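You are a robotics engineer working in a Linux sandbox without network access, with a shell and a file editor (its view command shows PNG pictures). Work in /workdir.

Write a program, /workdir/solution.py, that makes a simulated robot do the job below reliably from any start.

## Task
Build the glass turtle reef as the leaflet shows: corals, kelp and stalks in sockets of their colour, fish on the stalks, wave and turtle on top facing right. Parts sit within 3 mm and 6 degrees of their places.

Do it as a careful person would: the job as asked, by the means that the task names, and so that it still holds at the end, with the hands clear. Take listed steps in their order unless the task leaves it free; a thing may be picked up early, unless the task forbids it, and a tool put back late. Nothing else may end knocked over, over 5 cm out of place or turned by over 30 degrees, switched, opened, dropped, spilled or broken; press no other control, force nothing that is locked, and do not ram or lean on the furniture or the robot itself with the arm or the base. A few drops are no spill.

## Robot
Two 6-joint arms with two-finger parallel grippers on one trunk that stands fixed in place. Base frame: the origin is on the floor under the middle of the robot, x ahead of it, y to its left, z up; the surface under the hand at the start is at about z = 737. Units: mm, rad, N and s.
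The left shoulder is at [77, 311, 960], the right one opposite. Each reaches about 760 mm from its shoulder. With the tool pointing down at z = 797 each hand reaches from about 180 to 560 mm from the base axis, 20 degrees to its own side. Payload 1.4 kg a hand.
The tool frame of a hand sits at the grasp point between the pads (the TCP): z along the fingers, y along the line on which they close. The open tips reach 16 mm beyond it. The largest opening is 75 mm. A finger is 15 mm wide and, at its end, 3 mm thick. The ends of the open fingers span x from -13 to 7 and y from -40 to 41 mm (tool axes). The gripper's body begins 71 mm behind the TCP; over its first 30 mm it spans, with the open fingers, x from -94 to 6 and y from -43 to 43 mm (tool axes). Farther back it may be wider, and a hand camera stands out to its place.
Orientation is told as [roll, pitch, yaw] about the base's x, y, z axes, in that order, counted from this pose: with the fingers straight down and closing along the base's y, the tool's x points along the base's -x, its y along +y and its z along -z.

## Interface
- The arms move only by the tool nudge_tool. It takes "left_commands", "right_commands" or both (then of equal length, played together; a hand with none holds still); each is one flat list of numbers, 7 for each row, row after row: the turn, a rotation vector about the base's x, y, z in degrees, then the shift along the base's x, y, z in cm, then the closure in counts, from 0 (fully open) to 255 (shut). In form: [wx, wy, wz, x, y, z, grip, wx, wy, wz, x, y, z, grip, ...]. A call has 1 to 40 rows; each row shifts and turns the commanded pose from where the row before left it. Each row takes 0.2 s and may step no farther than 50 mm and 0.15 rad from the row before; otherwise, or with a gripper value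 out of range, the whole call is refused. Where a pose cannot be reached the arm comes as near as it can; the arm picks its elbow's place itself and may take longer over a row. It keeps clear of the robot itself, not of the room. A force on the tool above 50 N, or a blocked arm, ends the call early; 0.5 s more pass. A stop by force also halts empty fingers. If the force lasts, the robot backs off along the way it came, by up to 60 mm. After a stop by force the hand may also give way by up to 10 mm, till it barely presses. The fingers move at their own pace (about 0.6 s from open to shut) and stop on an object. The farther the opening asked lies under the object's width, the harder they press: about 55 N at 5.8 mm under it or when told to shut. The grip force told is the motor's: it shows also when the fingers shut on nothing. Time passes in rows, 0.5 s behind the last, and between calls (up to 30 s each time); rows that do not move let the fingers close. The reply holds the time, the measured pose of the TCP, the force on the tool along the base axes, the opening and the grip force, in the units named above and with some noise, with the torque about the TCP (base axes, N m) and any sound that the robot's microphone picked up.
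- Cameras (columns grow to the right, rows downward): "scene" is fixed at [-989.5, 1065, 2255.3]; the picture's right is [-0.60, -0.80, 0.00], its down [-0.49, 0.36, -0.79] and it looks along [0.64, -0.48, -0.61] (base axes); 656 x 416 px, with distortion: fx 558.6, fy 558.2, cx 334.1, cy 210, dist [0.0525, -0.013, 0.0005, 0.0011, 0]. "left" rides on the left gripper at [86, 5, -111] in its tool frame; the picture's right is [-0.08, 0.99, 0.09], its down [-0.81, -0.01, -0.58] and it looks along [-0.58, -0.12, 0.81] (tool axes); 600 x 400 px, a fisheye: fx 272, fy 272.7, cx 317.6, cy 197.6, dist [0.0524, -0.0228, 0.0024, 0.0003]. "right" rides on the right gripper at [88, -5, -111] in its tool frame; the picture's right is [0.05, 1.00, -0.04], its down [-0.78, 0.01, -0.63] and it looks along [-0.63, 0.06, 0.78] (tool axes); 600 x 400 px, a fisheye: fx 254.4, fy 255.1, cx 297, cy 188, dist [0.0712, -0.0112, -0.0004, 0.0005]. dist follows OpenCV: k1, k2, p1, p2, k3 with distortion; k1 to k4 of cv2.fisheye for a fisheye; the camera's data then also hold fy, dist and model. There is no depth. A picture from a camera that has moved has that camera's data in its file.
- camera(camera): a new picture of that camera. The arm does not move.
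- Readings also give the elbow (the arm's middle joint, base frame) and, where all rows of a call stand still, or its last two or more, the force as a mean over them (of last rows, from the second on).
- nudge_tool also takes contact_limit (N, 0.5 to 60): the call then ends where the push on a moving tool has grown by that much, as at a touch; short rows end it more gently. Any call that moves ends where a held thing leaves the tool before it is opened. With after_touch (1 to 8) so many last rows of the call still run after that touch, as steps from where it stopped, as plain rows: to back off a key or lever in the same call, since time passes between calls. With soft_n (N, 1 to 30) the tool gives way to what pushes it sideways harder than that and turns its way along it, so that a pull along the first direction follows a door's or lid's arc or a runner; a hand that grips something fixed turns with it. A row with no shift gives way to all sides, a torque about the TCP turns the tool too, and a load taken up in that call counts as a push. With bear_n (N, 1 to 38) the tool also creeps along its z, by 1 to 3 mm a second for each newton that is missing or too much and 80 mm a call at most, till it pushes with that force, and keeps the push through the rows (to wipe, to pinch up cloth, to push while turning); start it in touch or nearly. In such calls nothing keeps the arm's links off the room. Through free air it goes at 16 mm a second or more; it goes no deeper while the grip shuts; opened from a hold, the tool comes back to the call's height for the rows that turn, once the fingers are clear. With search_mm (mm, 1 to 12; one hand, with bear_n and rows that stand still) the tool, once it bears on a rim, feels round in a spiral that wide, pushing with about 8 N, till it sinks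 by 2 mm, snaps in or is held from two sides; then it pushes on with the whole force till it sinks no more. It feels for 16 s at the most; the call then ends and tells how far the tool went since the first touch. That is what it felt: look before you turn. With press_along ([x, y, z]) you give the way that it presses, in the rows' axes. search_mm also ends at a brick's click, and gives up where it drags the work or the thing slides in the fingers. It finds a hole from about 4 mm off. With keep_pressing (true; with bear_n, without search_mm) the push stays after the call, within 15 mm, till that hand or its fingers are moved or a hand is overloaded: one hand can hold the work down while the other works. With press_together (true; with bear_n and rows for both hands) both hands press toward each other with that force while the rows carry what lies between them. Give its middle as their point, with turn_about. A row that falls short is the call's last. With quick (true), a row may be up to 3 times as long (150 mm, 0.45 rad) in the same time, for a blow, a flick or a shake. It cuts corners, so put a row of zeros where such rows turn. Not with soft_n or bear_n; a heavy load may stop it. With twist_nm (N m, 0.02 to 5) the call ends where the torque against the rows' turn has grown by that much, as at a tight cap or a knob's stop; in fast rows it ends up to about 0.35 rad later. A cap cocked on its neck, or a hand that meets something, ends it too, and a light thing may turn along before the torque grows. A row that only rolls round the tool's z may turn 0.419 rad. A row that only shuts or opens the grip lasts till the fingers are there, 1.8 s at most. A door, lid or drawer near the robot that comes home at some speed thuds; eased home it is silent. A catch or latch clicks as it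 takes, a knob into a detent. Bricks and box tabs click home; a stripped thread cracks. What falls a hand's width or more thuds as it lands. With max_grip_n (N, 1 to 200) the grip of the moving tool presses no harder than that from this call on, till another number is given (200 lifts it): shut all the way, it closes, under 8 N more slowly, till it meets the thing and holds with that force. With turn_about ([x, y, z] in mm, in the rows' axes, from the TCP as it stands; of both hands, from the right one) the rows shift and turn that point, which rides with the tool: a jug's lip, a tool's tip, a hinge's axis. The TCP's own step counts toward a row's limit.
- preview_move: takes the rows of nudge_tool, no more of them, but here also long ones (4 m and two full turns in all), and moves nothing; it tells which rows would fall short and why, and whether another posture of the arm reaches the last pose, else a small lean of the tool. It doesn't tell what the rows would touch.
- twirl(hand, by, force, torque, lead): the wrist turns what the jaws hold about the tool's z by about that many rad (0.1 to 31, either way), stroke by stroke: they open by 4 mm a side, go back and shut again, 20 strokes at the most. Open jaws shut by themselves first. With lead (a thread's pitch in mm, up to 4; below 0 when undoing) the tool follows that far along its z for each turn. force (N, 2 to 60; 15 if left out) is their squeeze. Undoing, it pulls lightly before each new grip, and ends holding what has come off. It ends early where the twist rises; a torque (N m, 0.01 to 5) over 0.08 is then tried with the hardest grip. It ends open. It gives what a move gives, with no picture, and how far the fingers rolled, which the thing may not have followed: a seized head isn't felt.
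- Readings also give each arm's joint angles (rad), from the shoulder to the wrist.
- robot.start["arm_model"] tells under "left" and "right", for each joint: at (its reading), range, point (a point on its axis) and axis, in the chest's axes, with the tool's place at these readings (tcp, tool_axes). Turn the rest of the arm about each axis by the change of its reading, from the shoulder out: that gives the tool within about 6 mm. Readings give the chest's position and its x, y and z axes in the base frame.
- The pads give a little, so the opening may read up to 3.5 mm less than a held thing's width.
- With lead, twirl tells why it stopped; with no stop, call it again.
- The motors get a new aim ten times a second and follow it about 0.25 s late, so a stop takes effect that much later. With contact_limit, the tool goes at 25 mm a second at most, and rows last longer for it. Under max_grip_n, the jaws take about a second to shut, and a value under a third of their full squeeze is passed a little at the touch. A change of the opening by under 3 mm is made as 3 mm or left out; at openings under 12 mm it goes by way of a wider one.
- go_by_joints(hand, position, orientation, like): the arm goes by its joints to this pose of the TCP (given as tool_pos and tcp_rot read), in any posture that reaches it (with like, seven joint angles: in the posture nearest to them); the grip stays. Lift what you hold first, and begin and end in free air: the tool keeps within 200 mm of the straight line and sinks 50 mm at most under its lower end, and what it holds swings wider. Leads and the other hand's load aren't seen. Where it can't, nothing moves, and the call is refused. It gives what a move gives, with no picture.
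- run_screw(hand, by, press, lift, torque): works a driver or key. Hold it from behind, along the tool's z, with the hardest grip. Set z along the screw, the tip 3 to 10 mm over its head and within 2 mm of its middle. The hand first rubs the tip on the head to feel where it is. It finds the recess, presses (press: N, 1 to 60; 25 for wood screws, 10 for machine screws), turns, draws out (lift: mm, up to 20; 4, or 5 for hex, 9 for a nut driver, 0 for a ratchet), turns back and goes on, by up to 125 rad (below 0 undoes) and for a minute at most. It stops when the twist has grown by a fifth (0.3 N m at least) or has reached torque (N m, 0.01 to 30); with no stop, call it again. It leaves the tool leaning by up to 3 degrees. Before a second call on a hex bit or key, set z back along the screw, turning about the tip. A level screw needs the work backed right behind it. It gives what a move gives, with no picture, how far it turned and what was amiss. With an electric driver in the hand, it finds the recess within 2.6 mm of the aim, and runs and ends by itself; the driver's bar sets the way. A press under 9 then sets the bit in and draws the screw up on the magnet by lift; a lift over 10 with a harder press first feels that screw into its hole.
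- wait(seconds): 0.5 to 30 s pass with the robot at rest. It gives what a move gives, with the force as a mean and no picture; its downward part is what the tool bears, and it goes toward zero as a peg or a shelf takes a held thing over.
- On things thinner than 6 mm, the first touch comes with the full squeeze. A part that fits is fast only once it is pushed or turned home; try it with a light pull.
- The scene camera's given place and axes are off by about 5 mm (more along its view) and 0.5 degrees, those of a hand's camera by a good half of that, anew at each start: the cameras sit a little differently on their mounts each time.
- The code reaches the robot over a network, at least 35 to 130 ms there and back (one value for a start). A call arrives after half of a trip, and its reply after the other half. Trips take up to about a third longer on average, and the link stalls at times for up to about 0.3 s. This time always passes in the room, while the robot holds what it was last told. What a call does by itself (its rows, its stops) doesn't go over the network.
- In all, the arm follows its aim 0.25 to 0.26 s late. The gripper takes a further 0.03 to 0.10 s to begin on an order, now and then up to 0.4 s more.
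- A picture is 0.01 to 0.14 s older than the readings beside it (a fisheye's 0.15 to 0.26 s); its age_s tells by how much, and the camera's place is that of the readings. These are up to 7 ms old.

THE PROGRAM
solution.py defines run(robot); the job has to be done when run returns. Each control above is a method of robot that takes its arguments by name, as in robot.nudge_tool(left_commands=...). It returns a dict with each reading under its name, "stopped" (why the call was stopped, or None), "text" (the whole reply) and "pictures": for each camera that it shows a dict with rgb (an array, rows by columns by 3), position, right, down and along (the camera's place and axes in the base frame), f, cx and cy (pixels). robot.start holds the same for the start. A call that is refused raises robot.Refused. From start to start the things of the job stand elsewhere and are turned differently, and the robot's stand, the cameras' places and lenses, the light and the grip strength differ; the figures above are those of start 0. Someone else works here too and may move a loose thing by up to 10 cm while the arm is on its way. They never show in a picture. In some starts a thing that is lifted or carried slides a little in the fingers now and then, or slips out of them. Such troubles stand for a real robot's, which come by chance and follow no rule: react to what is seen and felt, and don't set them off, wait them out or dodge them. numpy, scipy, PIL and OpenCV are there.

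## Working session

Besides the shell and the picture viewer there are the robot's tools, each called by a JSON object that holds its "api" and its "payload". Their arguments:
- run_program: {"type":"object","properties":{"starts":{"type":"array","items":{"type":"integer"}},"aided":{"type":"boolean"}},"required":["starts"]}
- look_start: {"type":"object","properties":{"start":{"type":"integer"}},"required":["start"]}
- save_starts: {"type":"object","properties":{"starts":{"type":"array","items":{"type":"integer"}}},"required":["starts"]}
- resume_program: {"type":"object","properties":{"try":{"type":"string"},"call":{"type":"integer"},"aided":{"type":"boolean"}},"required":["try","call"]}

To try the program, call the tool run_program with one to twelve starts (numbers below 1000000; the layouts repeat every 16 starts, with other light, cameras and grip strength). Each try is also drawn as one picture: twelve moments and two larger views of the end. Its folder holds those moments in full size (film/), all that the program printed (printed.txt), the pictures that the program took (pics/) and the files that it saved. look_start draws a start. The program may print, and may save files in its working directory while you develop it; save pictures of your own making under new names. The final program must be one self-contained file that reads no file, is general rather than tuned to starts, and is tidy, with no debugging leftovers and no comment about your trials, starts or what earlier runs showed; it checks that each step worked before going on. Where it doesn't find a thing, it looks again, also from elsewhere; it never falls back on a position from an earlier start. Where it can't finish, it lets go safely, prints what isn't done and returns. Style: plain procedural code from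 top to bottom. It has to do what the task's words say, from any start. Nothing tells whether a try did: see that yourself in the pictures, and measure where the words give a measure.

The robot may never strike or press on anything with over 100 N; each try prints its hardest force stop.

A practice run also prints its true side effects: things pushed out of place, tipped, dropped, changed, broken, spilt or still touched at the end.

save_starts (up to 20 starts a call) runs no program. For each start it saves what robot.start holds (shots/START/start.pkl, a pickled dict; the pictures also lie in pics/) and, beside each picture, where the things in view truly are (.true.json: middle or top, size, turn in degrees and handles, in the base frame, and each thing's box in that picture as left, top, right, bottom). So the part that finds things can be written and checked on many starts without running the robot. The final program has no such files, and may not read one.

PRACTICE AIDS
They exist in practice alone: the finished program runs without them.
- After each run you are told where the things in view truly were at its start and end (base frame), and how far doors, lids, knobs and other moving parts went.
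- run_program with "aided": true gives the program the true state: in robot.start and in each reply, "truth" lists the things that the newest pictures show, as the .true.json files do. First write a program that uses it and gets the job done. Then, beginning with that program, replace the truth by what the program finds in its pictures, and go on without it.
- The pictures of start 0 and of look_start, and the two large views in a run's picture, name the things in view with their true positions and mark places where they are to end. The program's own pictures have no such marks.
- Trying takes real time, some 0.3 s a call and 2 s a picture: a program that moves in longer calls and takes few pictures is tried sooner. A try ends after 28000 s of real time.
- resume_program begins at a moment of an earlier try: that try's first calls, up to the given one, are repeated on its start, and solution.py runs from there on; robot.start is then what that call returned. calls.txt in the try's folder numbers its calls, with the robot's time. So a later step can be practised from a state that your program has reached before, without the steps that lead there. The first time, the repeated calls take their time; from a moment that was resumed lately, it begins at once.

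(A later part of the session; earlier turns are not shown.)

```bash
cd /workdir; cat src/e_find.py
```

```text
# ---------------------------------------------------------------- finding the parts
# A thing is a dict: its kind, its pose on the board (None while that is not known) and whether it is built in.

LEAST_SHARE = 0.25


def ramp(value, width):
    return np.clip(0.5 + value / width, 0, 1)


def balance(view):
    """Takes the light's strength and the camera's colour cast out of a picture, by the surfaces that it has shown."""
    history, free, light = ARM[view["hand"]]["colours"], free_sight(view), [1.0]
    for name, xs, ys, z in (("mat", range(-175, -85, 12), range(0, 281, 16), 0),
                            ("sand", range(-20, 31, 5), (50, 60, 70), BASE_TOP),
                            ("wood", (-45, -33, -21, 21, 33, 45), range(160, 275, 12), RACK_TOP)):
        spots = np.array([(x, y * side, z) for x in xs for y in ys for side in (-1, 1)]) * size()
        pixels = project(view, apply(inverse(view["camera"]), spots))
        pixels = pixels[sample(free, pixels) > 0.99]
        if len(pixels) > 25 and view["located"]:
            history[name].append(np.median(sample(view["image"], pixels), 0) + 0.1)
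            light.append(history[name][-1].sum() / np.median(history[name], 0).sum())
    seen = {}
    for name in history:
        colours = np.array(history[name] or [COLOURS[name]])
        seen[name] = np.median(colours / colours[:, 1:2], 0) * np.median(colours[:, 1])
    gain = np.divide(COLOURS["mat"], seen["mat"])
    gain *= np.sqrt(sum(COLOURS["sand"]) / (gain @ seen["sand"])) / np.clip(np.median(light), 0.7, 1.4)
    red, green, blue = gain * seen["wood"]
    tint = WOOD_HUE / 60 - (green - blue) / max(red - blue, 20)
    view["image"] = np.maximum(view["image"] @ np.float32(gain[:, None] * [[1, tint, 0], [0, 1, 0], [0, -tint, 1]]), 0)


def blueness(image):
    return np.log(image + 12) @ np.float32((-1, 0.3, 0.7))


def likeness(image, colour):
    """How well, from 0 to 1, pixels have a part's colour."""
    hue, saturation, value = np.moveaxis(cv2.cvtColor(image, cv2.COLOR_RGB2HSV), -1, 0)
    if colour == "white":
        return ramp(0.17 - saturation, 0.06) * ramp(value - 110, 40)
    if colour == "glass":
        return ramp(blueness(image) - 0.065, 0.07) * ramp(42 - abs(hue - 212), 12)
    middle, half, least = HUES[colour]
    return (ramp(half - abs((hue - middle + 180) % 360 - 180), 4) * ramp(saturation - least, 0.15)
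            * ramp(saturation * value - 18, 12))


def hulls_of(thing, place=None):
    return [apply(thing["pose"] if place is None else place, piece["hull"] * size()) for piece in SHAPES[thing["kind"]]]


def known_things(but=None):
    return [thing for thing in JOB["things"] if thing["pose"] is not None and thing is not but]


def free_sight(view, thing=None, place=None):
    """The pixels in which neither a hand nor another part hides a thing at this place, or the board."""
    back, other = inverse(view["camera"]), view["other"]
    hulls = [apply(back @ other["tool"], hull) for hull in hand_hulls(other["gap"]) + WRIST_HULLS]
    behind = np.linalg.norm(middle_of(thing, back @ place)) if thing else np.inf
    for near in known_things(thing):
        if np.linalg.norm(apply(back, middle_of(near))) < behind or thing and colour_of(near) == colour_of(thing):
            hulls += hulls_of(near, back @ near["pose"])
    if thing:
        hulls += [apply(back, (drum((11, BASE_TOP)) + np.r_[socket, 0]) * size())
                  for socket, colour in zip(SOCKETS, RINGS) if colour == colour_of(thing)]
    hidden = cv2.dilate(paint(np.zeros_like(view["sight"]), view, hulls), np.ones((3, 3)))
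    return (view["sight"] * (1 - hidden)).astype(np.float32)


def colour_of(thing):
    return SHAPES[thing["kind"]][0]["colour"]


def middle_of(thing, place=None):
    return apply(thing["pose"] if place is None else place, CORES[thing["kind"]].mean(0) * size())


def outline(view, thing, place):
    """Points of a thing that lie on its rim in this picture, with the rim's normals and the points' weights."""
    local, rows = inverse(view["camera"]) @ place, []
    for piece in SHAPES[thing["kind"]]:
        pixels = project(view, apply(local, piece["hull"] * size())).astype(np.float32)
        ring = cv2.convexHull(pixels, returnPoints=False)[:, 0]
        ring = np.r_[ring, ring[0]]
        sides = np.diff(pixels[ring], axis=0)
        way = np.r_[0, np.linalg.norm(sides, axis=1).cumsum()]
        spots = np.arange(0.7, way[-1], 2.0)
        points = np.column_stack([np.interp(spots, way, c) for c in piece["hull"][ring].T * size()])
        normals = unit(sides)[np.searchsorted(way, spots) - 1, ::-1] * (1, -1)
        rows.append(np.c_[points, normals, np.full(len(spots), piece["weight"])])
    rows = np.vstack(rows)
    body = paint(np.zeros(view["sight"].shape, np.float32), view, hulls_of(thing, local))
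    rim = sample(body, project(view, apply(local, rows[:, :3])) + 2 * rows[:, 3:5]) < 0.3
    return rows[rim & (rows[:, 5] > 0)]


def creases(view, place):
    """The same for the edges of the wave's saddle that face the camera."""
    local, points = inverse(view["camera"]) @ place, CREASES[:, :3] * size()
    toward = unit(inverse(local)[:3, 3] - points)
    along = unit(project(view, apply(local, points + 0.1 * CREASES[:, 3:6])) - project(view, apply(local, points)))
    facing = np.maximum((toward * CREASES[:, 6:9]).sum(1), (toward * CREASES[:, 9:]).sum(1)) > 0.2
    return np.c_[points, along[:, ::-1] * (1, -1), np.ones(len(points))][facing]


def find_edges(view, rows, colour, place, free, reach):
    """Those of these points that show, each with the pixel where its edge is seen, and the weight of all in sight."""
    pixels, normals = project(view, apply(inverse(view["camera"]) @ place, rows[:, :3])), rows[:, 3:5]
    steps = np.arange(-reach - 2, reach + 2.01, 0.5)
    grid = pixels[:, None] + normals[:, None] * steps[:, None]
    visible = sample(free, grid) > 0.99
    expected = visible[:, len(steps) // 2]
    if not expected.any():
        return np.zeros((0, 8)), 0
    profile = sum(sample(view["image"], grid + normals[:, None, ::-1] * (k, -k)) for k in (-1, 0, 1)) / 3
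    inside = likeness(profile, colour)
    good = inside[:, :-8] + inside[:, 8:] * (1 if colour == "white" else -1) > 0.3
    if colour == "glass":
        slope = 150 * (blueness(profile[:, 2:-6]) - blueness(profile[:, 6:-2]))
    else:
        slope = np.linalg.norm(profile[:, 2:-6] - profile[:, 6:-2], axis=2)
    good &= visible[:, :-8] & visible[:, 8:]
    good &= slope >= ndimage.maximum_filter1d(slope, 3, axis=1, mode="constant", cval=1e9)
    score = good * slope * np.exp(-0.5 * (steps[4:-4] / (0.7 * reach)) ** 2)
    seen = pixels + normals * (steps[4] + 0.5 * peak(slope, score.argmax(1)))[:, None]
    return np.c_[rows, seen][expected & (score.max(1) > 4)], rows[expected, 5].sum()


def find_rim(view, thing, place, free, reach):
    found = [find_edges(view, outline(view, thing, place), colour_of(thing), place, free, reach)]
    if thing["kind"] == "wave" and reach < 6:
        found.append(find_edges(view, creases(view, place), "white", place, free, reach))
    return np.vstack([rows for rows, _ in found]), sum(expected for _, expected in found)


def fit_thing(thing, guess, views, doubt, reaches=(7, 4, 3, 2)):
    """Lays a thing's outline on the pictures. Gives the pose, its covariance and the share of the rim that fits."""
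    place, swell = guess, 0.0
    hold = np.linalg.inv(block_diag(doubt, 0.3 ** 2))
    frees = [free_sight(view, thing, guess) for view in views]
    for reach in reaches:
        rims = [find_rim(view, thing, place, free, reach) for view, free in zip(views, frees)]
        for _ in range(4):
            firmness, pull, fitting = hold.copy(), hold @ np.r_[difference(place, guess), swell], 0
            for view, (rows, _) in zip(views, rims):
                points = apply(place, rows[:, :3])
                miss, slope = edge_misses(view, view["camera"], points, rows[:, 6:], rows[:, 3:5])
                slopes, miss = np.c_[np.cross(points - place[:3, 3], slope), slope, np.ones(len(miss))], miss + swell
                weight = rows[:, 5] / (1 + (miss / (0.6 * reach)) ** 2) ** 2 / (0.5 * reach) ** 2
                firmness += slopes.T @ (slopes * weight[:, None])
                pull += slopes.T @ (weight * miss)
                fitting += rows[abs(miss) < 1.3, 5].sum()
            step = -np.linalg.solve(firmness, pull)
            place, swell = nudged(place, step), swell + step[6]
    return place, np.linalg.inv(firmness)[:6, :6], fitting / (sum(expected for _, expected in rims) + 3)


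def evidence(view, colour, free, blur):
    """A map that is 1 where a colour shows, -1 where it does not, and 0 where that can't be seen."""
    seen = likeness(cv2.GaussianBlur(view["image"], (0, 0), 0.7), colour)
    return cv2.GaussianBlur((2 * seen - 1) * free, (0, 0), blur)


def support(views, maps, points):
    """What the pictures together say for these points having the colour; a no counts more than a yes."""
    total = 0
    for view, seen in zip(views, maps):
        value = sample(seen, project(view, apply(inverse(view["camera"]).astype(np.float32), points)))
        total = total + np.where(value < 0, 1.5 * value, value)
    return total


def presence(thing, views, poses):
    """For each pose, how well the pictures show the thing's colour in its place: 1 at best, 0 if they can't tell."""
    points = apply(poses, CORES[thing["kind"]] * size())
    frees = [free_sight(view, thing, poses[0]) for view in views]
    maps = [evidence(view, colour_of(thing), free, 1.0) for view, free in zip(views, frees)]
    bare = points[..., 2] > height_at(fixed_heights(), points) + 1
    return (support(views, maps, points) * bare).mean(1) / ((support(views, frees, points) * bare).mean(1) + 0.1)


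def refind(thing, views, doubt):
    """Fits a thing near its known pose, and from farther off if that fits badly. Gives the pose and the share."""
    place, _, share = fit_thing(thing, thing["pose"], views, doubt)
    if len(views) > 1 and share < (0.3 if thing["kind"] == "wave" else 0.45):
        steps = np.random.default_rng(0).multivariate_normal(np.zeros(6), 9 * doubt, 1500, method="cholesky")
        poses = np.r_[[thing["pose"]], nudged(thing["pose"], steps)]
        for guess in poses[np.argsort(-presence(thing, views, poses))[:4]]:
            other, _, more = fit_thing(thing, guess, views, 4 * doubt, (9, 6, 4, 3, 2))
            if more > share + 0.1:
                place, share = other, more
    return place, share


def at_rest(thing, place):
    """A peg's pose with its foot down if it has two like ends, turned so that its y is level, and upright in a hole."""
    if thing["kind"] not in PEGS:
        return place
    foot, up = place[:3, 3], place[:3, 2]
    if thing["kind"] == "stalk" and up[2] < 0:
        foot, up = foot + up * SHAPES["stalk"][0]["hull"][:, 2].max() * size(), -up
    level = unit(np.cross(EZ, up + 1e-6 * EX))
    return pose(np.c_[np.cross(level, up), level, up] if up[2] < 0.95 else turn(level * np.arccos(min(up[2], 1))), foot)


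def in_hole(thing):
    foot = thing["pose"][:3, 3]
    return thing["pose"][2, 2] > 0.95 and foot[2] < height_at(fixed_heights(), foot) - 6


def confirm(thing, views):
    """Checks that a thing is still where it is believed to be, and corrects its pose; if it is not, it is lost."""
    before, held = thing["pose"], in_hole(thing)
    loose = [0.03, 0.03, 0.1, 0.3, 0.3, 1] if held else [0.03, 0.03, 0.1, 1.5, 1.5, 1]
    for last in (False, True):
        if thing["kind"] in PEGS and held and thing["kind"] != "stalk":
            place, share = before, 0.5 + presence(thing, views, before[None])[0] / 2
        else:
            place, share = refind(thing, views, np.diag(loose) ** 2)
        note("CONFIRM", thing["kind"], len(views), "share %.2f" % share, difference(place, before) * [57, 57, 57, 1, 1, 1])  # DEV
        if share > LEAST_SHARE:
            thing["pose"] = place
            if thing["hand"]:
                thing["seat"] = inverse(tool_now(thing["hand"])) @ place
            return True
        helper = other_hand(views[0]["hand"])
        if not last and not ARM[helper]["held"]:
            views = views + look_at(helper, middle_of(thing), 150, views, thing, 0.6)
    if not thing["hand"]:
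        lose(thing)
    return False


def lose(thing):
    thing.update(spot=middle_of(thing), pose=None, hand=None, goal=None)


def lay_on(core, blob, axes):
    """From each of many turns, the nearest pose in which a part's core and a cloud of points cover each other."""
    poses = pose(axes, blob.mean(0) - axes @ core.mean(0))
    for _ in range(10):
        local = apply(inverse(poses).astype(np.float32), blob)
        squares = (local ** 2).sum(2)[..., None] - 2 * local @ core.T + (core ** 2).sum(1)
        a = np.concatenate([core[squares.argmin(2)], np.tile(core, (len(poses), 1, 1))], 1)
        b = np.concatenate([np.tile(blob, (len(poses), 1, 1)), blob[squares.argmin(1)]], 1)
        u, _, v = np.linalg.svd((b - b.mean(1, keepdims=True)).swapaxes(1, 2) @ a)
        u[..., 2] *= np.linalg.det(u @ v)[:, None]
        poses = pose(u @ v, b.mean(1) - (u @ v @ a.mean(1)[..., None])[..., 0])
    return poses


def search_thing(thing, views):
    """Looks for a thing anywhere on the table, lying any way. True if it is found; it then has its pose."""
    thing["pose"], random = None, np.random.default_rng(len(JOB["sightings"]))
    core, colour = (CORES[thing["kind"]] * size()).astype(np.float32), colour_of(thing)
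    centre = pose(None, core.mean(0))
    core = core - core.mean(0)
    radius = np.linalg.norm(core, axis=1).max()
    rings = [(drum((12.5, BASE_TOP)) + np.r_[place, 0]) * size() for place in SOCKETS]
    frees = [paint(free_sight(view), view, [apply(inverse(view["camera"]), ring) for ring in rings], 0) for view in views]
    maps = [evidence(view, colour, free, 0.6 + core.std() / 15) for view, free in zip(views, frees)]
    ground, pitch = fixed_heights(), 3.0 + radius // 45
    spots = np.moveaxis(np.mgrid[-320:125:pitch, -380:380:pitch, 3:1.7 * radius + 12:1.5 * pitch], 0, -1)
    floor = height_at(ground, spots)
    spots[..., 2] += floor
    votes = np.maximum(support(views, maps, spots) - 1, 0) * (floor < 50)
    for _ in range(3):
        mass = ndimage.gaussian_filter(votes, 0.5 * core.std() / pitch, mode="constant")
        close = np.linalg.norm(spots - spots.reshape(-1, 3)[mass.argmax()], axis=-1) < 1.7 * radius
        if (votes[close] > 0).sum() < 5:
            break
        blob = random.choice(spots[close], 80, p=np.float64(votes[close]) / np.float64(votes[close]).sum())
        votes[close] = 0
        faces = Rotation.create_group("O").as_matrix()
        resting = pose(np.vstack([turn(EZ * yaw) @ faces for yaw in np.arange(6) * np.pi / 12]), blob.mean(0))
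        corners = apply(resting, np.vstack(hulls_of(thing, inverse(centre))))
        resting[:, 2, 3] -= (corners[..., 2] - height_at(ground, corners)).min(1)
        poses = np.r_[resting, lay_on(core, blob, Rotation.random(150, random).as_matrix())]
        for keep, stride in ((len(poses), 0.1), (80, 0.06), (40, 0.03)):
            poses, scores = poses[:keep], np.full(keep, -np.inf)
            for k in range(int(170 / np.sqrt(keep))):
                steps = random.normal(size=(keep, 6)) * np.r_[0.4, 0.4, 1, np.array([2, 2, 0.7]) * core.std()]
                tried = nudged(poses, (k > 0) * stride * steps)
                points = apply(tried.astype(np.float32), core)
                score = np.where(points[..., 2] > height_at(ground, points), support(views, maps, points), -2).mean(1)
                poses[score > scores], scores = tried[score > scores], np.maximum(score, scores)
            poses, scores = poses[np.argsort(-scores)], -np.sort(-scores)
        fits = []
        while len(poses) and len(fits) < 5 and scores[0] > -1:
            fits.append(fit_thing(thing, poses[0] @ inverse(centre), views, np.diag([0.3] * 3 + [10] * 3) ** 2,
                                  (9, 7, 5, 4, 3, 2)))
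            unlike = (poses[:, :3, :3] * poses[0, :3, :3]).sum((1, 2)) < 2.8
            note("   guess %.1f %.2f" % (scores[0], fits[-1][2]), fits[-1][0][:3, 2])  # DEV
            poses, scores = poses[unlike], scores[unlike]
        place, _, share = max(fits, key=lambda fit: fit[2], default=(None, None, 0))
        note("search", thing["kind"], blob.mean(0), "share %.2f" % share, *([] if place is None else [place[:3, 3], "up", place[:3, 2], "x", place[:3, 0]]))  # DEV
        if share > LEAST_SHARE:
            thing.update(pose=at_rest(thing, place), vague=True)
            return True
    return False


def find_pegs(views):
    """Tells which peg stands in which hole of the racks."""
    pegs = [thing for thing in JOB["things"] if thing["kind"] in PEGS and thing["pose"] is None]
    if not pegs:
        return
    frees, scores = [free_sight(view) for view in views], {}
    for peg in pegs:
        if peg["kind"] not in scores:
            points = apply(rack_poses(peg["kind"]), CORES[peg["kind"]] * size())
            points = points[:, points[0, :, 2] > RACK_TOP * size() + 1]
            maps = [evidence(view, colour_of(peg), free, 0.5) for view, free in zip(views, frees)]
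            scores[peg["kind"]] = support(views, maps, points).mean(1) / (support(views, frees, points).mean(1) + 0.3)
    for k, hole in zip(*linear_sum_assignment([np.maximum(scores[peg["kind"]], -0.3) for peg in pegs], maximize=True)):
        if scores[pegs[k]["kind"]][hole] > -0.3:
            pegs[k]["pose"] = rack_poses(pegs[k]["kind"])[hole]
```

```bash
cd /workdir; cat src/g_plan.py src/h_survey.py
```

```text
# ---------------------------------------------------------------- keeping clear
# Everything that is in the way goes into a map of heights over the board, one cell a millimetre.

MAP_CORNER = np.array([-460, -640])
MAP_CELLS = (800, 1280)
MARGINS = (1, 2, 4, 7, 12)


def stamp(heights, hull):
    """Raises the map to the top of a convex body."""
    low = np.clip(np.floor(hull[:, :2].min(0)).astype(int) - MAP_CORNER, 0, MAP_CELLS)
    high = np.clip(np.ceil(hull[:, :2].max(0)).astype(int) - MAP_CORNER + 1, 0, MAP_CELLS)
    faces = ConvexHull(np.r_[hull, hull - 100 * EZ], qhull_options="QJ").equations
    faces = faces[faces[:, 2] > -1e-3].astype(np.float32)
    cells = np.moveaxis(np.mgrid[low[0]:high[0], low[1]:high[1]], 0, -1).astype(np.float32) + np.float32(MAP_CORNER)
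    top = ((0.3 - cells @ faces[:, :2].T - faces[:, 3]) / np.maximum(faces[:, 2], 1e-5)).min(-1)
    window = heights[low[0]:high[0], low[1]:high[1]]
    np.maximum(window, top, out=window)


@lru_cache(4)
def heights_for(board):
    heights = np.empty(MAP_CELLS, np.float32)
    ahead = np.arange(MAP_CELLS[0])[:, None] + MAP_CORNER[0] - LEAFLET_FOOT * board[4]
    heights[:] = TABLE_TOP + np.clip(ahead * np.tan(np.radians(60)), 0, LEAFLET_HEIGHT)
    for hull in FIXTURES:
        stamp(heights, hull * board[4])
    for hull in [PLATFORM] + [drum((60, 50)) + foot for foot in ARM_FOOT.values()]:
        stamp(heights, apply(board_from_base(None, np.array(board)), hull))
    return heights


def fixed_heights():
    """The table, the leaflet, the board and the robot's own platform."""
    grain = np.array([3, 20, 3, 0.01, 0.004])
    return heights_for(tuple(np.round(JOB["fit"][:5] / grain) * grain)).copy()


def height_at(heights, points):
    cells = (points[..., :2] - (MAP_CORNER - 0.5).astype(np.float32)).astype(np.int32)
    return heights[cells[..., 0].clip(0, MAP_CELLS[0] - 1), cells[..., 1].clip(0, MAP_CELLS[1] - 1)]


def obstacles(but=None):
    """Height maps of all that stands about, widened by each of the margins."""
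    heights = fixed_heights()
    for thing in known_things(but):
        if not thing["hand"]:
            for hull in hulls_of(thing):
                stamp(heights, hull)
    for thing in JOB["things"]:
        if thing["pose"] is None:
            heights = np.maximum(heights, 125 if thing["kind"] == "wave" else 65)
    return [cv2.dilate(heights, (np.hypot(*np.mgrid[-m:m + 1, -m:m + 1]) < m + 0.5).astype(np.uint8)) for m in MARGINS]


def skin(hull, pitch):
    """Points all over a convex body, about a pitch apart."""
    shares = np.mgrid[0:41, 0:41].reshape(2, -1).T / 40
    shares = np.c_[shares, 1 - shares.sum(1)][shares.sum(1) <= 1]
    points = np.vstack([shares @ hull[face] for face in ConvexHull(hull).simplices])
    points = points[np.argsort(-np.linalg.norm(points - hull.mean(0), axis=1))]
    return np.r_[hull, points[np.unique((points // pitch).astype(int) @ (1, 1000, 1000000), return_index=True)[1]]]


FINGER_SKIN = np.r_[skin(np.array(FINGER_HULLS[0], float), 3.5), skin(np.array(FINGER_HULLS[1], float), 8)]
BODY_SKIN = np.vstack([skin(hull, 10) for hull in (box_corners((-97, -50, -90), (11, 50, -46)), WRIST_HULLS[2])]
                      + [skin(hull, 20) for hull in WRIST_HULLS[:2]])
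CAMERA_SWEEP = skin(box_corners((70, -20, -175), (102, 20, -130)), 12)
LINK_SKINS = {1: skin(block(40, 45, 100, 300), 40), 2: skin(box_corners((-95, -40, 0), (-25, 40, 280)), 35),
              3: skin(box_corners((-110, -36, 0), (30, 36, 110)), 25)}


def hand_skin(gap, load=None):
    """Points all over the hand, and over the load that it holds, in the tool's axes."""
    finger = FINGER_SKIN + EY * gap / 2
    return np.vstack([finger, finger * (1, -1, 1), BODY_SKIN] + ([] if load is None else [load]))


def load_skin(hand):
    thing = ARM[hand]["held"]
    return thing and np.vstack([skin(hull, 6) for hull in hulls_of(thing, thing["seat"])])


def arm_skin(hand, q, points):
    """Points on the board that cover an arm at these joint readings, with these points of its tool."""
    links = [(board_from_base(hand) @ link).astype(np.float32) for link in arm_chain(hand, q + joint_errors(hand, q))]
    return np.concatenate([apply(links[k], cloud) for k, cloud in {6: points, **LINK_SKINS}.items()], -2)


def clearance(maps, points, above):
    """For each cloud of points, how many of the margins it keeps while it stays this far above everything."""
    level = np.zeros(len(points), int)
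    for k, heights in enumerate(maps):
        still = level == k
        level[still] += (points[still, :, 2] - above > height_at(heights, points[still])).all(1)
    return level


def joints_now(hand):
    return arm_joints(hand, ARM[hand]["command"])[0]


def arm_tree(hand):
    return cKDTree(arm_skin(hand, joints_now(hand), hand_skin(opening(hand), load_skin(hand))[::3]))


def apart(tree, points):
    """How far each cloud of points stays from the other arm."""
    return np.minimum(tree.query(points[:, ::7], distance_upper_bound=60)[0].min(1), 60)


def joint_path(hand, stops):
    """Joint readings from stop to stop, close enough together for a row each."""
    path = []
    for a, b in zip(stops, stops[1:]):
        tools = arm_chain(hand, np.linspace(a, b, 9))[-1]
        steps = inverse(tools[:-1]) @ tools[1:]
        rows = max(np.linalg.norm(steps[:, :3, 3], axis=1).max() / 24,
                   np.linalg.norm(turn_vector(steps[:, :3, :3]), axis=1).max() / 0.11)
        path += list(np.linspace(a, b, int(8 * rows) + 2)[1:])


def route(hand, goal, maps):
    """A way by the joints that keeps above the things and off the other arm, or None."""
    start, tree, random = joints_now(hand), arm_tree(other_hand(hand)), np.random.default_rng(0)
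    points, best, least = hand_skin(opening(hand), load_skin(hand)), None, np.inf
    ends = clearance(maps, arm_skin(hand, np.array([start, goal]), points), 3)
    for k in range(90):
        vias = np.array([start, goal]) - np.array([0, 0.12, 0.04, 0, 0, 0]) * min(k, 3)
        if k > 3:
            vias += random.normal(size=(2, 6)) * (0.25, 0.25, 0.25, 0.4, 0.3, 0.3)
        stops = np.r_[[start], np.clip(vias, JOINT_LOW + 0.02, JOINT_HIGH - 0.02), [goal]] if k else [start, goal]
        path = joint_path(hand, stops)
        cloud = arm_skin(hand, np.r_[path, (path + np.r_[[start], path[:-1]]) / 2], points)
        level = clearance(maps, cloud, 12)
        tight = level < 3
        cost = 0.1 * len(path) + ((len(maps) - level) ** 2).sum() / 10
        if (cost < least and (clearance(maps, cloud[tight], 2) >= min(3, *ends)).all()
                and apart(tree, cloud[1:len(path)]).min(initial=60) > 25):
            best, least = path, cost
        if best is not None and (k >= 3 and least < 0.1 * len(best) + 6 or k >= 30 or least <= 0.1 * len(best)):
            break
    note("route", hand, k, "%.1f" % least, None if best is None else len(best), ends)  # DEV
    return best


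def travel(hand, goal, rest=3, may_park=True):
    """Takes an arm to these joint readings; the other arm makes way if it has to. True if it got there."""
    maps = obstacles()
    there = arm_skin(hand, np.linspace(joints_now(hand), goal, 6)[1:], hand_skin(60, load_skin(hand)))
    if may_park and apart(arm_tree(other_hand(hand)), there).min() < 45:
        park(other_hand(hand))
    path = route(hand, goal, maps)
    return path is not None and play(hand, arm_chain(hand, path)[-1], rest)


def park(hand):
    return travel(hand, np.array([0.7 if hand == "left" else -0.7, -0.2, 1.7, 1.1, 0, 0]), 0, False)


def viewpoint(hand, spot, distance, earlier=(), thing=None, slope=0.9):
    """Joint readings from which the hand's camera sees a spot well, from another side than the earlier views."""
    random, count, seat = np.random.default_rng(len(JOB["sightings"])), 12000, camera_seat(hand)
    toward = apply(inverse(board_from_base(hand)), spot) - ARM_FOOT[hand]
    q = random.uniform((-0.9, 0, 1.5, -0.1, -1.2, -1.95), (0.9, 0, 1.5, 2.2, 1.2, 1.95), (count, 6))
    q[:, 0] += np.arctan2(toward[1], toward[0])
    tools = true_pose(hand, q)
    aims = unit(np.c_[random.uniform((-0.5, -0.5), (-0.25, 0.5), (count, 2)), np.ones(count)])
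    sights = (tools[:, :3, :3] @ aims[..., None])[..., 0]
    ranges = distance * (1 + 1.5 * random.random(count) ** 2)
    tools[:, :3, 3] = spot - sights * ranges[:, None] - tools[:, :3, :3] @ seat[:3, 3]
    q, room = motor_joints(hand, tools)
    pixels = project(ARM[hand]["lens"], apply(inverse(tools @ seat), EDGES[::16, :3] * size()))
    board = sample(open_sight(hand, ARM[hand]["lens"]).astype(np.float32), pixels).mean(1)
    cost = (2 * np.log(ranges) + 1.5 * (np.arcsin(-sights[:, 2]) - slope) ** 2 - 3 * np.minimum(board, 0.4)
            + 0.1 * abs(q - joints_now(hand)).sum(1) + 0.5 * abs(aims[:, 1]))
    for view in earlier:
        cost += 2 * (sights @ unit(spot - view["camera"][:3, 3])) ** 4
    order = np.argsort(cost)
    maps, tree, points = obstacles(), arm_tree(other_hand(hand)), hand_skin(opening(hand))[::2]
    screens = obstacles(thing)[0] if thing else fixed_heights()
    order = order[room[order] > 0.05]
    rough = apply(tools[order], points[::25])
    order = order[(clearance(maps[-1:], rough, 20) > 0) & (apart(tree, rough) > 50)]
    for some in np.array_split(order, len(order) // 60 + 1):
        cloud = arm_skin(hand, q[some].reshape(-1, 6), points)
        lines = spot - sights[some, None] * np.arange(15, distance, 6)[:, None]
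        good = ((clearance(maps[-1:], cloud, 20) > 0) & (apart(tree, cloud) > 50) & (clearance([screens], lines, 0) > 0)
                & (tree.query(lines[:, 3:], distance_upper_bound=14)[0].min(1) > 14))
        if good.any():
            return q[some[good.argmax()]]
    return None


def look_at(hand, spot, distance, earlier=(), thing=None, slope=0.9):
    """A list with a picture of a spot by this hand, or an empty one if it can't get a view of it."""
    goal = viewpoint(hand, np.asarray(spot, float), distance, earlier, thing, slope)
    return [look(hand)] if goal is not None and travel(hand, goal, may_park=False) else []


def nearer_hand(spot):
    return HANDS[int(apply(inverse(board_from_base()), spot)[1] < 0)]


def rack_poses(kind):
    return pose(None, np.c_[RACK_HOLES, np.full(len(RACK_HOLES), RACK_TOP - DEPTHS[kind])] * size())


# ---------------------------------------------------------------- the first look round


def find_board():
    """Raises both hands and looks from there until each has seen the board."""
    refit()
    for hand, side in zip(HANDS, (1, -1)):
        ARM[hand]["grip"] = counts(20)
        for _ in range(6):
            if joints_now(hand)[1] < -0.45:
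                any(play(hand, [shifted(ARM[hand]["command"], (18, 0, rise))], 0) for rise in (30, 14, 5, 0))
        lookout = np.array([-0.3 * side, 0.15, 1.55, 1.1, 0, 0.1 * side])
        play(hand, arm_chain(hand, joint_path(hand, [joints_now(hand), lookout]))[-1], 3)
    views = {}
    for change in ((0, 0, 0, 0, 0, 0), (0.2, 0.1, -0.2, 0, 0, 0.3), (-0.15, -0.1, 0, 0.2, 0, -0.3)):
        for hand, side in zip(HANDS, (1, -1)):
            if hand not in views or not views[hand]["located"]:
                goal = joints_now(hand) + np.array(change) * (side, 1, 1, 1, side, side)
                if any(change):
                    play(hand, arm_chain(hand, joint_path(hand, [joints_now(hand), goal]))[-1], 3)
                views[hand] = look(hand)
    return [view for view in views.values() if view["located"]]


def look_round(views):
    """Each hand looks at its rack and at the front of the mat from several sides."""
    for hand, side in zip(HANDS, (1, -1)):
        park(other_hand(hand))
        own = []
        for spot, gap in (((0, 200 * side, 20), 60), ((-40, 200 * side, 20), 25), ((0, 0, 20), 45),
                          ((-170, 80 + 40 * side, 20), 15), ((-170, 20 + 60 * side, 20), 35)):
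            ARM[hand]["grip"] = counts(gap)
            own += look_at(hand, spot, 270, own[-1:])
        if own:
            seat_camera(hand, own)
        views += [view for view in own if view["located"]]
    for view in views:
        view["camera"] = pose(view["camera"][:3, :3], view["camera"][:3, 3] * size() / view["size"])
    return views


def find_things(views):
    """Looks for each missing part where the kit keeps it, and for the rest all over the table."""
    find_pegs(views)
    for kind, stands, rise in (("fish", FISH_STANDS, 0), ("turtle", [TURTLE_STAND], -DEPTHS["turtle"])):
        for home in pose(turn(-EZ * np.pi / 2), (stands + EZ * rise) * size()):
            missing = [thing for thing in JOB["things"] if thing["kind"] == kind and thing["pose"] is None]
            if missing and all(np.linalg.norm((thing["pose"] - home)[:3, 3]) > 15 for thing in known_things()):
                place, _, share = fit_thing(missing[0], home, views, np.diag([0.01, 0.01, 0.3, 1, 1, 0.3]) ** 2)
                note("home", kind, "%.2f" % share, difference(place, home) * [57, 57, 57, 1, 1, 1])  # DEV
                missing[0]["pose"] = place if share > 0.5 else None
    for thing in JOB["things"][::-1]:
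        if thing["pose"] is None:
            search_thing(thing, views)


def inspect(thing):
    """Looks at a thing closely from two sides."""
    spot, views = middle_of(thing), []
    for hand in (nearer_hand(spot), other_hand(nearer_hand(spot)), nearer_hand(spot)):
        if len(views) < 2:
            views += look_at(hand, spot, 170 if thing["kind"] in ("wave", "turtle") else 130, views, thing)
    thing["vague"] = False
    if views and confirm(thing, views):
        thing["pose"] = at_rest(thing, thing["pose"])


def find_lost():
    """Looks again for every thing whose place is not known: where it was last seen, then all round."""
    for attempt in range(4):
        lost = [thing for thing in JOB["things"] if thing["pose"] is None]
        if not lost:
            break
        views = []
        if attempt == 0 and lost[0]["spot"] is not None:
            spot = np.r_[lost[0]["spot"][:2], 20]
            for hand in 2 * (nearer_hand(spot), other_hand(nearer_hand(spot))):
                views += look_at(hand, spot, 230, views, slope=1.1)
        find_things(views or look_round([]))
    return all(thing["pose"] is not None for thing in JOB["things"])
```

```bash
cd /workdir; cat src/i_grip.py src/j_handle.py src/z_run.py
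```

```text
# ---------------------------------------------------------------- choosing a grip
# A handle is a place where a part can be pinched: its middle, the heading across which the fingers close,
# its width, and what speaks against it. A grip is the tool's pose on a handle, in the part's frame.

HANDLES = dict(
    anemone=[((0, 0, 31), 0, 20.2, 0)], brain=[((0, 0, 27), 0, 22.2, 0)], staghorn=[((0, 0, 30), 0, 18.4, 0)],
    sponge=[((0, 0, 26), 0, 16.4, 0)], kelp=[((0, 0, 33), 0, 15, 0), ((0, 0, 48), 0, 15, 0.5)],
    stalk=[((0, 0, 32), 0, 7.2, 0), ((0, 0, 50), 0, 7.2, 0.3)],
    fish=[((0, 0, 14), 0, 14.5, 0), ((-2.3, 0, 16), 90, 33.5, 2.5), ((0, 0, 2), 0, 14.2, 3), ((0, 0, 1), 90, 14.2, 3)],
    wave=[((3.75, 0, 107), 90, 21.2, 0), ((3.75, 0, 110), 90, 21.2, 0.5), ((3.75, 0, 107), 0, 18.7, 0.2),
          ((3.75, 0, 110), 0, 18.7, 0.7), ((0, 0, 15), 90, 20.6, 1), ((0, 0, 15), 0, 23.6, 1), ((0, 0, 6), 90, 8.4, 1),
          ((0, 0, 6), 0, 14.6, 1), ((-13, 7, 60), 90, 19, 2), ((-13, -7, 60), 90, 19, 2), ((-9, 0, 81), 0, 46, 2.5)],
    turtle=[((-2, 0, 22), 0, 35, 0), ((7, 0, 23), 90, 60, 2.5), ((0, 0, 3), 0, 7.2, 3), ((0, 0, 3), 90, 10.4, 3)])
PAD = np.array([-1.2, 0.0, 7.5])
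SPREAD = 10.0
TIGHTNESS = np.array([np.inf, 6, 3, 1.2, 0.4, 0])
DETOUR = 4.0
AIR_LEVEL, BACK_OFF = 165.0, 45.0


def spun(thing, grips):
    """Each grip at all the turns that make no difference to the part."""
    spins = np.arange(24 if thing["kind"] in PEGS else 1)[:, None] * np.pi / 12
    return pose(turn(EZ * spins)) @ grips[:, None]


@lru_cache(32)
def free_grips(kind, scale):
    """The grips on a kind of part in which the open hand does not touch it: pose, width and cost."""
    rows, peg = [], kind in PEGS
    hulls = [ConvexHull(piece["hull"] * scale) for piece in SHAPES[kind]]
    for middle, heading, width, cost in HANDLES[kind]:
        points = hand_skin(width * scale + SPREAD - 4)
        for flip in (0,) if peg else (0, 180):
            for lean in np.radians(np.arange(-90, 90.1, 7.5) if peg else np.arange(-180, 180, 15)):
                axes = tool_axes(np.radians(heading + flip), lean)
                hold = pose(axes, np.array(middle) * scale - axes @ PAD)
                cloud, gap = apply(hold, points), 2.0
                for hull in hulls:
                    near = cloud[((cloud > hull.min_bound - 2) & (cloud < hull.max_bound + 2)).all(1)]
                    gap = (near @ hull.equations[:, :3].T + hull.equations[:, 3]).max(1).min(initial=gap)
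                if gap > 0:
                    rows.append((hold, width * scale, cost + 0.6 * abs(np.sin(2 * lean)) + 0.5 * (2 - gap)))
    return rows


def grips_of(thing):
    """A part's grips, their widths and their costs. If it is held, the last is the grip that it is held by."""
    rows = free_grips(thing["kind"], round(size(), 2))
    if thing["hand"]:
        rows = rows + [(inverse(thing["seat"]), opening(thing["hand"]), 0)]
    return tuple(np.array(column) for column in zip(*rows))


def rate(thing, place, grips, widths, maps, loose=False):
    """For each hand and grip on the thing at this place, what speaks against it, and the tool's best pose."""
    tools = place @ spun(thing, grips)
    aloft = middle_of(thing, place)[2] > AIR_LEVEL
    costs, poses = np.full((2,) + tools.shape[:2], np.inf), np.array([tools, tools])
    for h, hand in enumerate(HANDS):
        q, room = motor_joints(hand, np.array([tools, shifted(tools, -BACK_OFF * tools[..., :3, 2]),
                                               shifted(tools, EZ * 30)]))
        q, room = q[0], room.min(0)
        for width in np.unique(widths):
            some = (room > 0.01) & (widths == width)[:, None]
            if not some.any():
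                continue
            cloud, rise = arm_skin(hand, q[some], hand_skin(width + SPREAD, CAMERA_SWEEP)), np.zeros(some.sum())
            if loose:
                most = np.clip(apply(tools[some], [PAD])[:, 0, 2] - cloud[..., 2].min(1) - 2, 0, 7)
                rise = np.clip((height_at(maps[0], cloud) + 0.8 - cloud[..., 2]).max(1), 0, most)
                cloud[..., 2] += rise[:, None]
            costs[h][some] = (TIGHTNESS[clearance(maps, cloud, 25 if aloft else 0.7)] + 0.2 * rise
                              + 100 * np.maximum(0.2 - room[some], 0) ** 2 + (not aloft) * 2 * tools[some, 2, 1] ** 2)
            poses[h][some, 2, 3] += rise
    return costs.min(2), np.take_along_axis(poses, costs.argmin(2)[..., None, None, None], 2)[:, :, 0]


def sunk(thing, entry):
    return shifted(entry, -EZ * DEPTHS[thing["kind"]] * size())


def stands_for(thing):
    """The free holes and stands of the kit that take this part."""
    if thing["kind"] in PEGS:
        entries = [(np.r_[hole, RACK_TOP], 0) for hole in RACK_HOLES]
    elif thing["kind"] == "fish":
        entries = [(stand + EZ * DEPTHS["fish"], yaw) for stand in FISH_STANDS for yaw in range(0, 360, 45)]
    else:
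        entries = [(WAVE_STAND if thing["kind"] == "wave" else TURTLE_STAND, yaw) for yaw in (-90, 90)]
    heights = obstacles(thing)[-1]
    return [pose(turn(EZ * np.radians(yaw)), place * size()) for place, yaw in entries
            if height_at(heights, place * size()) < place[2] * size() + 1]


def air_poses(thing):
    """Poses in the air between the arms, in which a part may go from hand to hand."""
    random = np.random.default_rng(0)
    middles = apply(board_from_base(), random.uniform((270, -90, 0), (420, 90, 0), (90, 3)))
    middles[:, 2] = AIR_LEVEL + random.uniform(5, 110, 90)
    axes = Rotation.random(90, random).as_matrix()
    return pose(axes, middles - axes @ middle_of(thing, np.eye(4)))


def pair_costs(grips, widths):
    """What speaks against two hands taking each two of the grips at once; inf if they would touch."""
    reaches = (apply(hold, hand_skin(width + SPREAD)) @ BALL.T for hold, width in zip(grips, widths))
    spans = np.array([(reach.min(0), reach.max(0)) for reach in reaches])
    gaps = np.array([(spans[:, 0] - high).max(1) for high in spans[:, 1]])
    crossed = (abs(grips[:, :3, 1] @ grips[:, :3, 1].T) < 0.3) & (np.maximum.outer(widths, widths) > 30)
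    gaps = np.maximum(gaps, gaps.T) + 10 * crossed
    return np.where(gaps > 4, 8 / np.maximum(gaps, 4), np.inf)


def next_move(thing, entry):
    """The first move of the cheapest way to get a thing into its place, by way of stands or the other hand if need be.

    Gives its cost, the hand that takes the thing next and the tool's pose for that, or the place to bring it to.
    """
    grips, widths, own = grips_of(thing)
    maps = obstacles(thing)
    if thing["hand"]:
        reached, tools = np.full((2, len(grips)), np.inf), None
        reached[HANDS.index(thing["hand"]), -1] = 0
    else:
        reached, tools = rate(thing, thing["pose"], grips, widths, maps, loose=True)
    reached = reached + own
    last, last_tools = rate(thing, sunk(thing, entry), grips, widths, maps)
    first = np.empty((2, len(grips)), object)
    for h, g in np.argwhere(np.isfinite(reached)):
        first[h, g] = (dict(place=last_tools[h, g] @ thing["seat"], final=True) if thing["hand"] else
                       dict(hand=HANDS[h], grip=inverse(thing["pose"]) @ tools[h, g], width=widths[g]))
    if (reached + last).min() > reached.min() + last.min() + DETOUR + 1:
        stops = [sunk(thing, stand) for stand in stands_for(thing)]
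        stops += [] if thing["kind"] in PEGS else list(air_poses(thing))
        pairs = None if thing["kind"] in PEGS else pair_costs(grips, widths)
        rated = [rate(thing, stop, grips, widths, maps) for stop in stops]
        for _ in range(3):
            before, moves = reached.copy(), first.copy()
            for stop, (costs, poses) in zip(stops, rated):
                aloft = middle_of(thing, stop)[2] > AIR_LEVEL
                arrivals = before + costs
                for h, g in np.argwhere(np.isfinite(arrivals) & (aloft | (arrivals == arrivals.min()))):
                    onward = arrivals[h, g] + DETOUR + costs + own
                    if aloft:
                        onward[h], onward[1 - h] = np.inf, onward[1 - h] + pairs[g]
                    for k, j in np.argwhere(onward < reached):
                        reached[k, j], first[k, j] = onward[k, j], moves[h, g]
                        if moves[h, g].get("final"):
                            first[k, j] = dict(place=poses[h, g] @ thing["seat"])
                            if aloft:
                                first[k, j].update(hand=HANDS[k], grip=grips[j], width=widths[j])
    total = reached + last
    return total.min(), first.flat[total.argmin()]


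# ---------------------------------------------------------------- taking and setting down

HOVER = 12.0
SEEK_PITCH = dict(dict.fromkeys(PEGS, 1.3), fish=0.7, wave=0.55, turtle=0.55)


def go_near(hand, tool, way, may_park=True):
    goal, room = motor_joints(hand, shifted(tool, way))
    return room > -0.01 and travel(hand, goal, may_park=may_park)


def draw_back(hand):
    """Opens the fingers a little and draws the hand back along them."""
    thing, ARM[hand]["held"] = ARM[hand]["held"], None
    if thing and thing["hand"] == hand:
        thing["hand"] = None
    if ARM[hand]["grip"] == counts(0):
        grip(hand, max(opening(hand) + SPREAD, 17))
    glide(hand, shifted(tool_now(hand), -BACK_OFF * tool_now(hand)[:3, 2]), 7, 3)


def take(hand, thing, hold, width):
    """Takes a thing from where it rests, or from the other hand. True if this hand then holds it."""
    giver, tool = thing["hand"], thing["pose"] @ hold
    way = -BACK_OFF * tool[:3, 2]
    ARM[hand]["grip"] = counts(width + SPREAD)
    if not go_near(hand, tool, way, not giver) or thing["pose"] is None or not confirm(thing, [look(hand)]):
        return False
    change, tool = difference(thing["pose"] @ hold, tool), thing["pose"] @ hold
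    if np.linalg.norm(change[3:]) > 8 or np.linalg.norm(change[:3]) > 0.25:
        return False
    if np.linalg.norm(change[3:]) > 2 or np.linalg.norm(change[:3]) > 0.08:
        glide(hand, shifted(tool, way), rest=0)
    spot = apply(tool, PAD)
    if not (glide(hand, tool, 6, contact_limit=20) and settle(hand, tool, spot, 1.0) < 3):
        draw_back(hand)
        thing["vague"] = True
        return False
    grip(hand, 0, max_grip_n=15)
    note("TAKE", thing["kind"], hand, "gap %.1f of %.1f" % (opening(hand), width), "lean %.0f" % np.degrees(np.arccos(-tool[2, 2])))  # DEV
    if abs(opening(hand) - width) > (7 if thing["kind"] == "wave" else 3.5):
        grip(hand, max(opening(hand), width) + SPREAD)
        draw_back(hand)
        thing["vague"] = True
        return False
    grip(hand, 0, max_grip_n=40)
    seat = inverse(tool_now(hand)) @ thing["pose"]
    seat[1, 3] -= apply(inverse(tool_now(hand)), spot)[1]
    if giver:
        draw_back(giver)
    thing.update(hand=hand, seat=seat, width=opening(hand), goal=None)
    ARM[hand]["held"] = thing
    if not giver:
        start = ARM[hand]["command"]
        free = shifted(start, EZ * (DEPTHS[thing["kind"]] + 5))
        play(hand, line(start, free, 4) + line(free, shifted(start, EZ * 32), 10))
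    return thing["hand"] == hand


def measure_held(hand, thing, spot):
    """Finds how the thing sits in the fingers, with both hands' cameras. Gives the pictures if that worked."""
    views = [look(hand)]
    views += look_at(other_hand(hand), spot, 190 if thing["kind"] == "wave" else 140, views, thing, 0.5)
    if thing["hand"] != hand:
        return []
    axes = block_diag(*[tool_now(hand)[:3, :3]] * 2)
    pivot = np.eye(6)
    pivot[3:, :3] = np.cross(np.eye(3), thing["pose"][:3, 3] - apply(tool_now(hand), PAD)).T
    doubt = pivot @ axes @ np.diag([0.04, 0.08, 0.05, 2, 0.6, 2]) ** 2 @ axes.T @ pivot.T
    place, share = refind(thing, views, doubt)
    note("HELD", thing["kind"], len(views), "share %.2f" % share, difference(place, thing["pose"]) * [57, 57, 57, 1, 1, 1])  # DEV
    if share < LEAST_SHARE:
        return []
    thing.update(pose=place, seat=inverse(tool_now(hand)) @ place)
    return views


def lower(hand, thing, floor, stir):
    """Lowers a held thing step by step, stirring it a little, till something bears it or it is at this height."""
    arm = ARM[hand]
    slack = arm["command"][2, 3] - read_pose(hand)[2, 3]
    step = 5.0
    while thing["hand"] == hand and thing["pose"][2, 3] > floor:
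        height = thing["pose"][2, 3]
        aim = shifted(arm["command"], EZ * (read_pose(hand)[2, 3] + slack - step - arm["command"][2, 3]))
        ring = [shifted(aim, stir * np.array([np.cos(a), np.sin(a), 0])) for a in np.arange(7) * np.pi / 3]
        if not play(hand, line(arm["command"], aim, 1.7) + ring + [aim], 1) or thing["hand"] != hand:
            break
        if height - thing["pose"][2, 3] < step - 1.7:
            break
        step = 4.0


def feel_in(hand, thing, entry):
    """Taps the thing's foot round the opening till it goes in, and pushes it home. True if it is home."""
    depth = DEPTHS[thing["kind"]] * size()
    for k in range(7 if thing["kind"] in PEGS else 12):
        aside = SEEK_PITCH[thing["kind"]] * np.sqrt(k) * np.array([np.cos(2.4 * k), np.sin(2.4 * k), 0]) + 2 * EZ
        tool = shifted(entry, aside) @ inverse(thing["seat"])
        if k:
            raised = shifted(ARM[hand]["command"], EZ * (motor_pose(hand, tool)[2, 3] + 2 - ARM[hand]["command"][2, 3]))
            play(hand, line(ARM[hand]["command"], raised, 4) + [shifted(motor_pose(hand, tool), z * EZ) for z in (2, 0)])
        else:
            glide(hand, tool, 3)
        settle(hand, tool, entry[:3, 3] + aside, 0.7)
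        at = thing["hand"] and thing["pose"][:3, 3] - entry[:3, 3]  # DEV
        lower(hand, thing, entry[2, 3] - depth - 4, 2.0)
        for stir in (3.0, 5.0):
            if thing["hand"] == hand and 3 < entry[2, 3] - thing["pose"][2, 3] < depth - 1.5:
                lower(hand, thing, entry[2, 3] - depth - 4, stir)
        if thing["hand"] != hand:
            return False
        note("TAP", thing["kind"], k, at, thing["pose"][:3, 3] - entry[:3, 3], JOB["reading"][hand + "_wrist_force"])  # DEV
        if entry[2, 3] - thing["pose"][2, 3] > depth - 2.5:
            return entry[2, 3] - thing["pose"][2, 3] < depth + 4
    return False


def put(hand, thing, place):
    """Sets a held thing into a socket, on a stalk or on a stand. True if it is seen to sit there."""
    entry = shifted(place, EZ * DEPTHS[thing["kind"]] * size())
    before = thing["seat"]
    if not go_near(hand, entry @ inverse(before), EZ * HOVER) or thing["hand"] != hand:
        return False
    views = measure_held(hand, thing, entry[:3, 3] + EZ * (HOVER + 25 * (thing["kind"] == "wave")))
    change = difference(inverse(thing["seat"]), inverse(before))
    if not views or np.linalg.norm(change[3:]) > 5 or np.linalg.norm(change[:3]) > 0.15:
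        return False
    bearer = bearer_at(entry, thing)
    if bearer:
        rest = inverse(bearer["pose"]) @ entry
        if not confirm(bearer, views):
            return False
        entry = bearer["pose"] @ rest
    if not feel_in(hand, thing, entry):
        glide(hand, shifted(tool_now(hand), EZ * (HOVER + 4)), 4)
        return False
    play(hand, [read_pose(hand)])
    thing["pose"] = sunk(thing, entry)
    draw_back(hand)
    return confirm(thing, [look(view["hand"]) for view in views])


def bearer_at(entry, thing):
    """The stalk or the wave on which a thing is to sit, if any."""
    kind = dict(fish="stalk", turtle="wave").get(thing["kind"])
    return next((other for other in known_things() if other["kind"] == kind
                 and np.linalg.norm(other["pose"][:2, 3] - entry[:2, 3]) < 10), None)


def pass_over(thing, move):
    """Holds a thing out to the other hand, which takes it."""
    giver = thing["hand"]
    if go_near(giver, move["place"] @ inverse(thing["seat"]), 0 * EZ) and thing["hand"] == giver:
        return measure_held(giver, thing, middle_of(thing)) and take(move["hand"], thing, move["grip"], move["width"])
    return False


# ---------------------------------------------------------------- the job


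def entry_of(step):
    """Where the foot of this step's part enters, on the board or on the part that bears it."""
    kind, entry = leaflet()[step]
    entry = pose(entry[:3, :3], entry[:3, 3] * size())
    bearer = bearer_at(entry, dict(kind=kind))
    if bearer:
        top = SADDLE if kind == "turtle" else EZ * SHAPES["stalk"][0]["hull"][:, 2].max()
        entry[:3, 3] = apply(bearer["pose"], top * size())
        if kind == "turtle":
            entry[:3, :3] = bearer["pose"][:3, :3]
    return entry


def sits(thing, entry):
    if thing["pose"] is None or thing["hand"]:
        return False
    miss = difference(thing["pose"], sunk(thing, entry))
    angle = np.arccos(min(thing["pose"][2, 2], 1)) if thing["kind"] in PEGS else np.linalg.norm(miss[:3])
    return np.linalg.norm(miss[3:]) < 2.5 and angle < np.radians(4.5)


def build_in(step):
    """Works at one step of the leaflet till its part is seen in its place. True if it is."""
    kind = leaflet()[step][0]
    for _ in range(25):
        if not find_lost():
            return False
        spare = [thing for thing in JOB["things"] if thing["kind"] == kind and thing["goal"] in (None, step)]
        entry = entry_of(step)
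        for thing in spare:
            thing["goal"] = step if sits(thing, entry) else None
        if any(thing["goal"] == step for thing in spare):
            return True
        spare = [thing for thing in spare if thing["hand"]] or spare
        cost, move, thing = min((next_move(thing, entry) + (thing,) for thing in spare), key=lambda plan: plan[0])
        note("PLAN", step, kind, "%.1f" % cost, thing["pose"][:3, 3], move and [move.get("hand"), move.get("width"), move.get("final"), move["place"][:3, 3] if "place" in move else ""])  # DEV
        checkpoint()  # DEV
        if thing["vague"] and not thing["hand"]:
            inspect(thing)
        elif not np.isfinite(cost):
            return False
        elif "place" not in move:
            take(move["hand"], thing, move["grip"], move["width"])
        elif "hand" in move:
            pass_over(thing, move)
        else:
            put(thing["hand"], thing, move["place"])
    return False


def run(robot):
    begin(robot)
    find_things(look_round(find_board()))
    for step in range(len(leaflet())):
        note("STEP", step, build_in(step))
    for hand in HANDS:
        park(hand)
```

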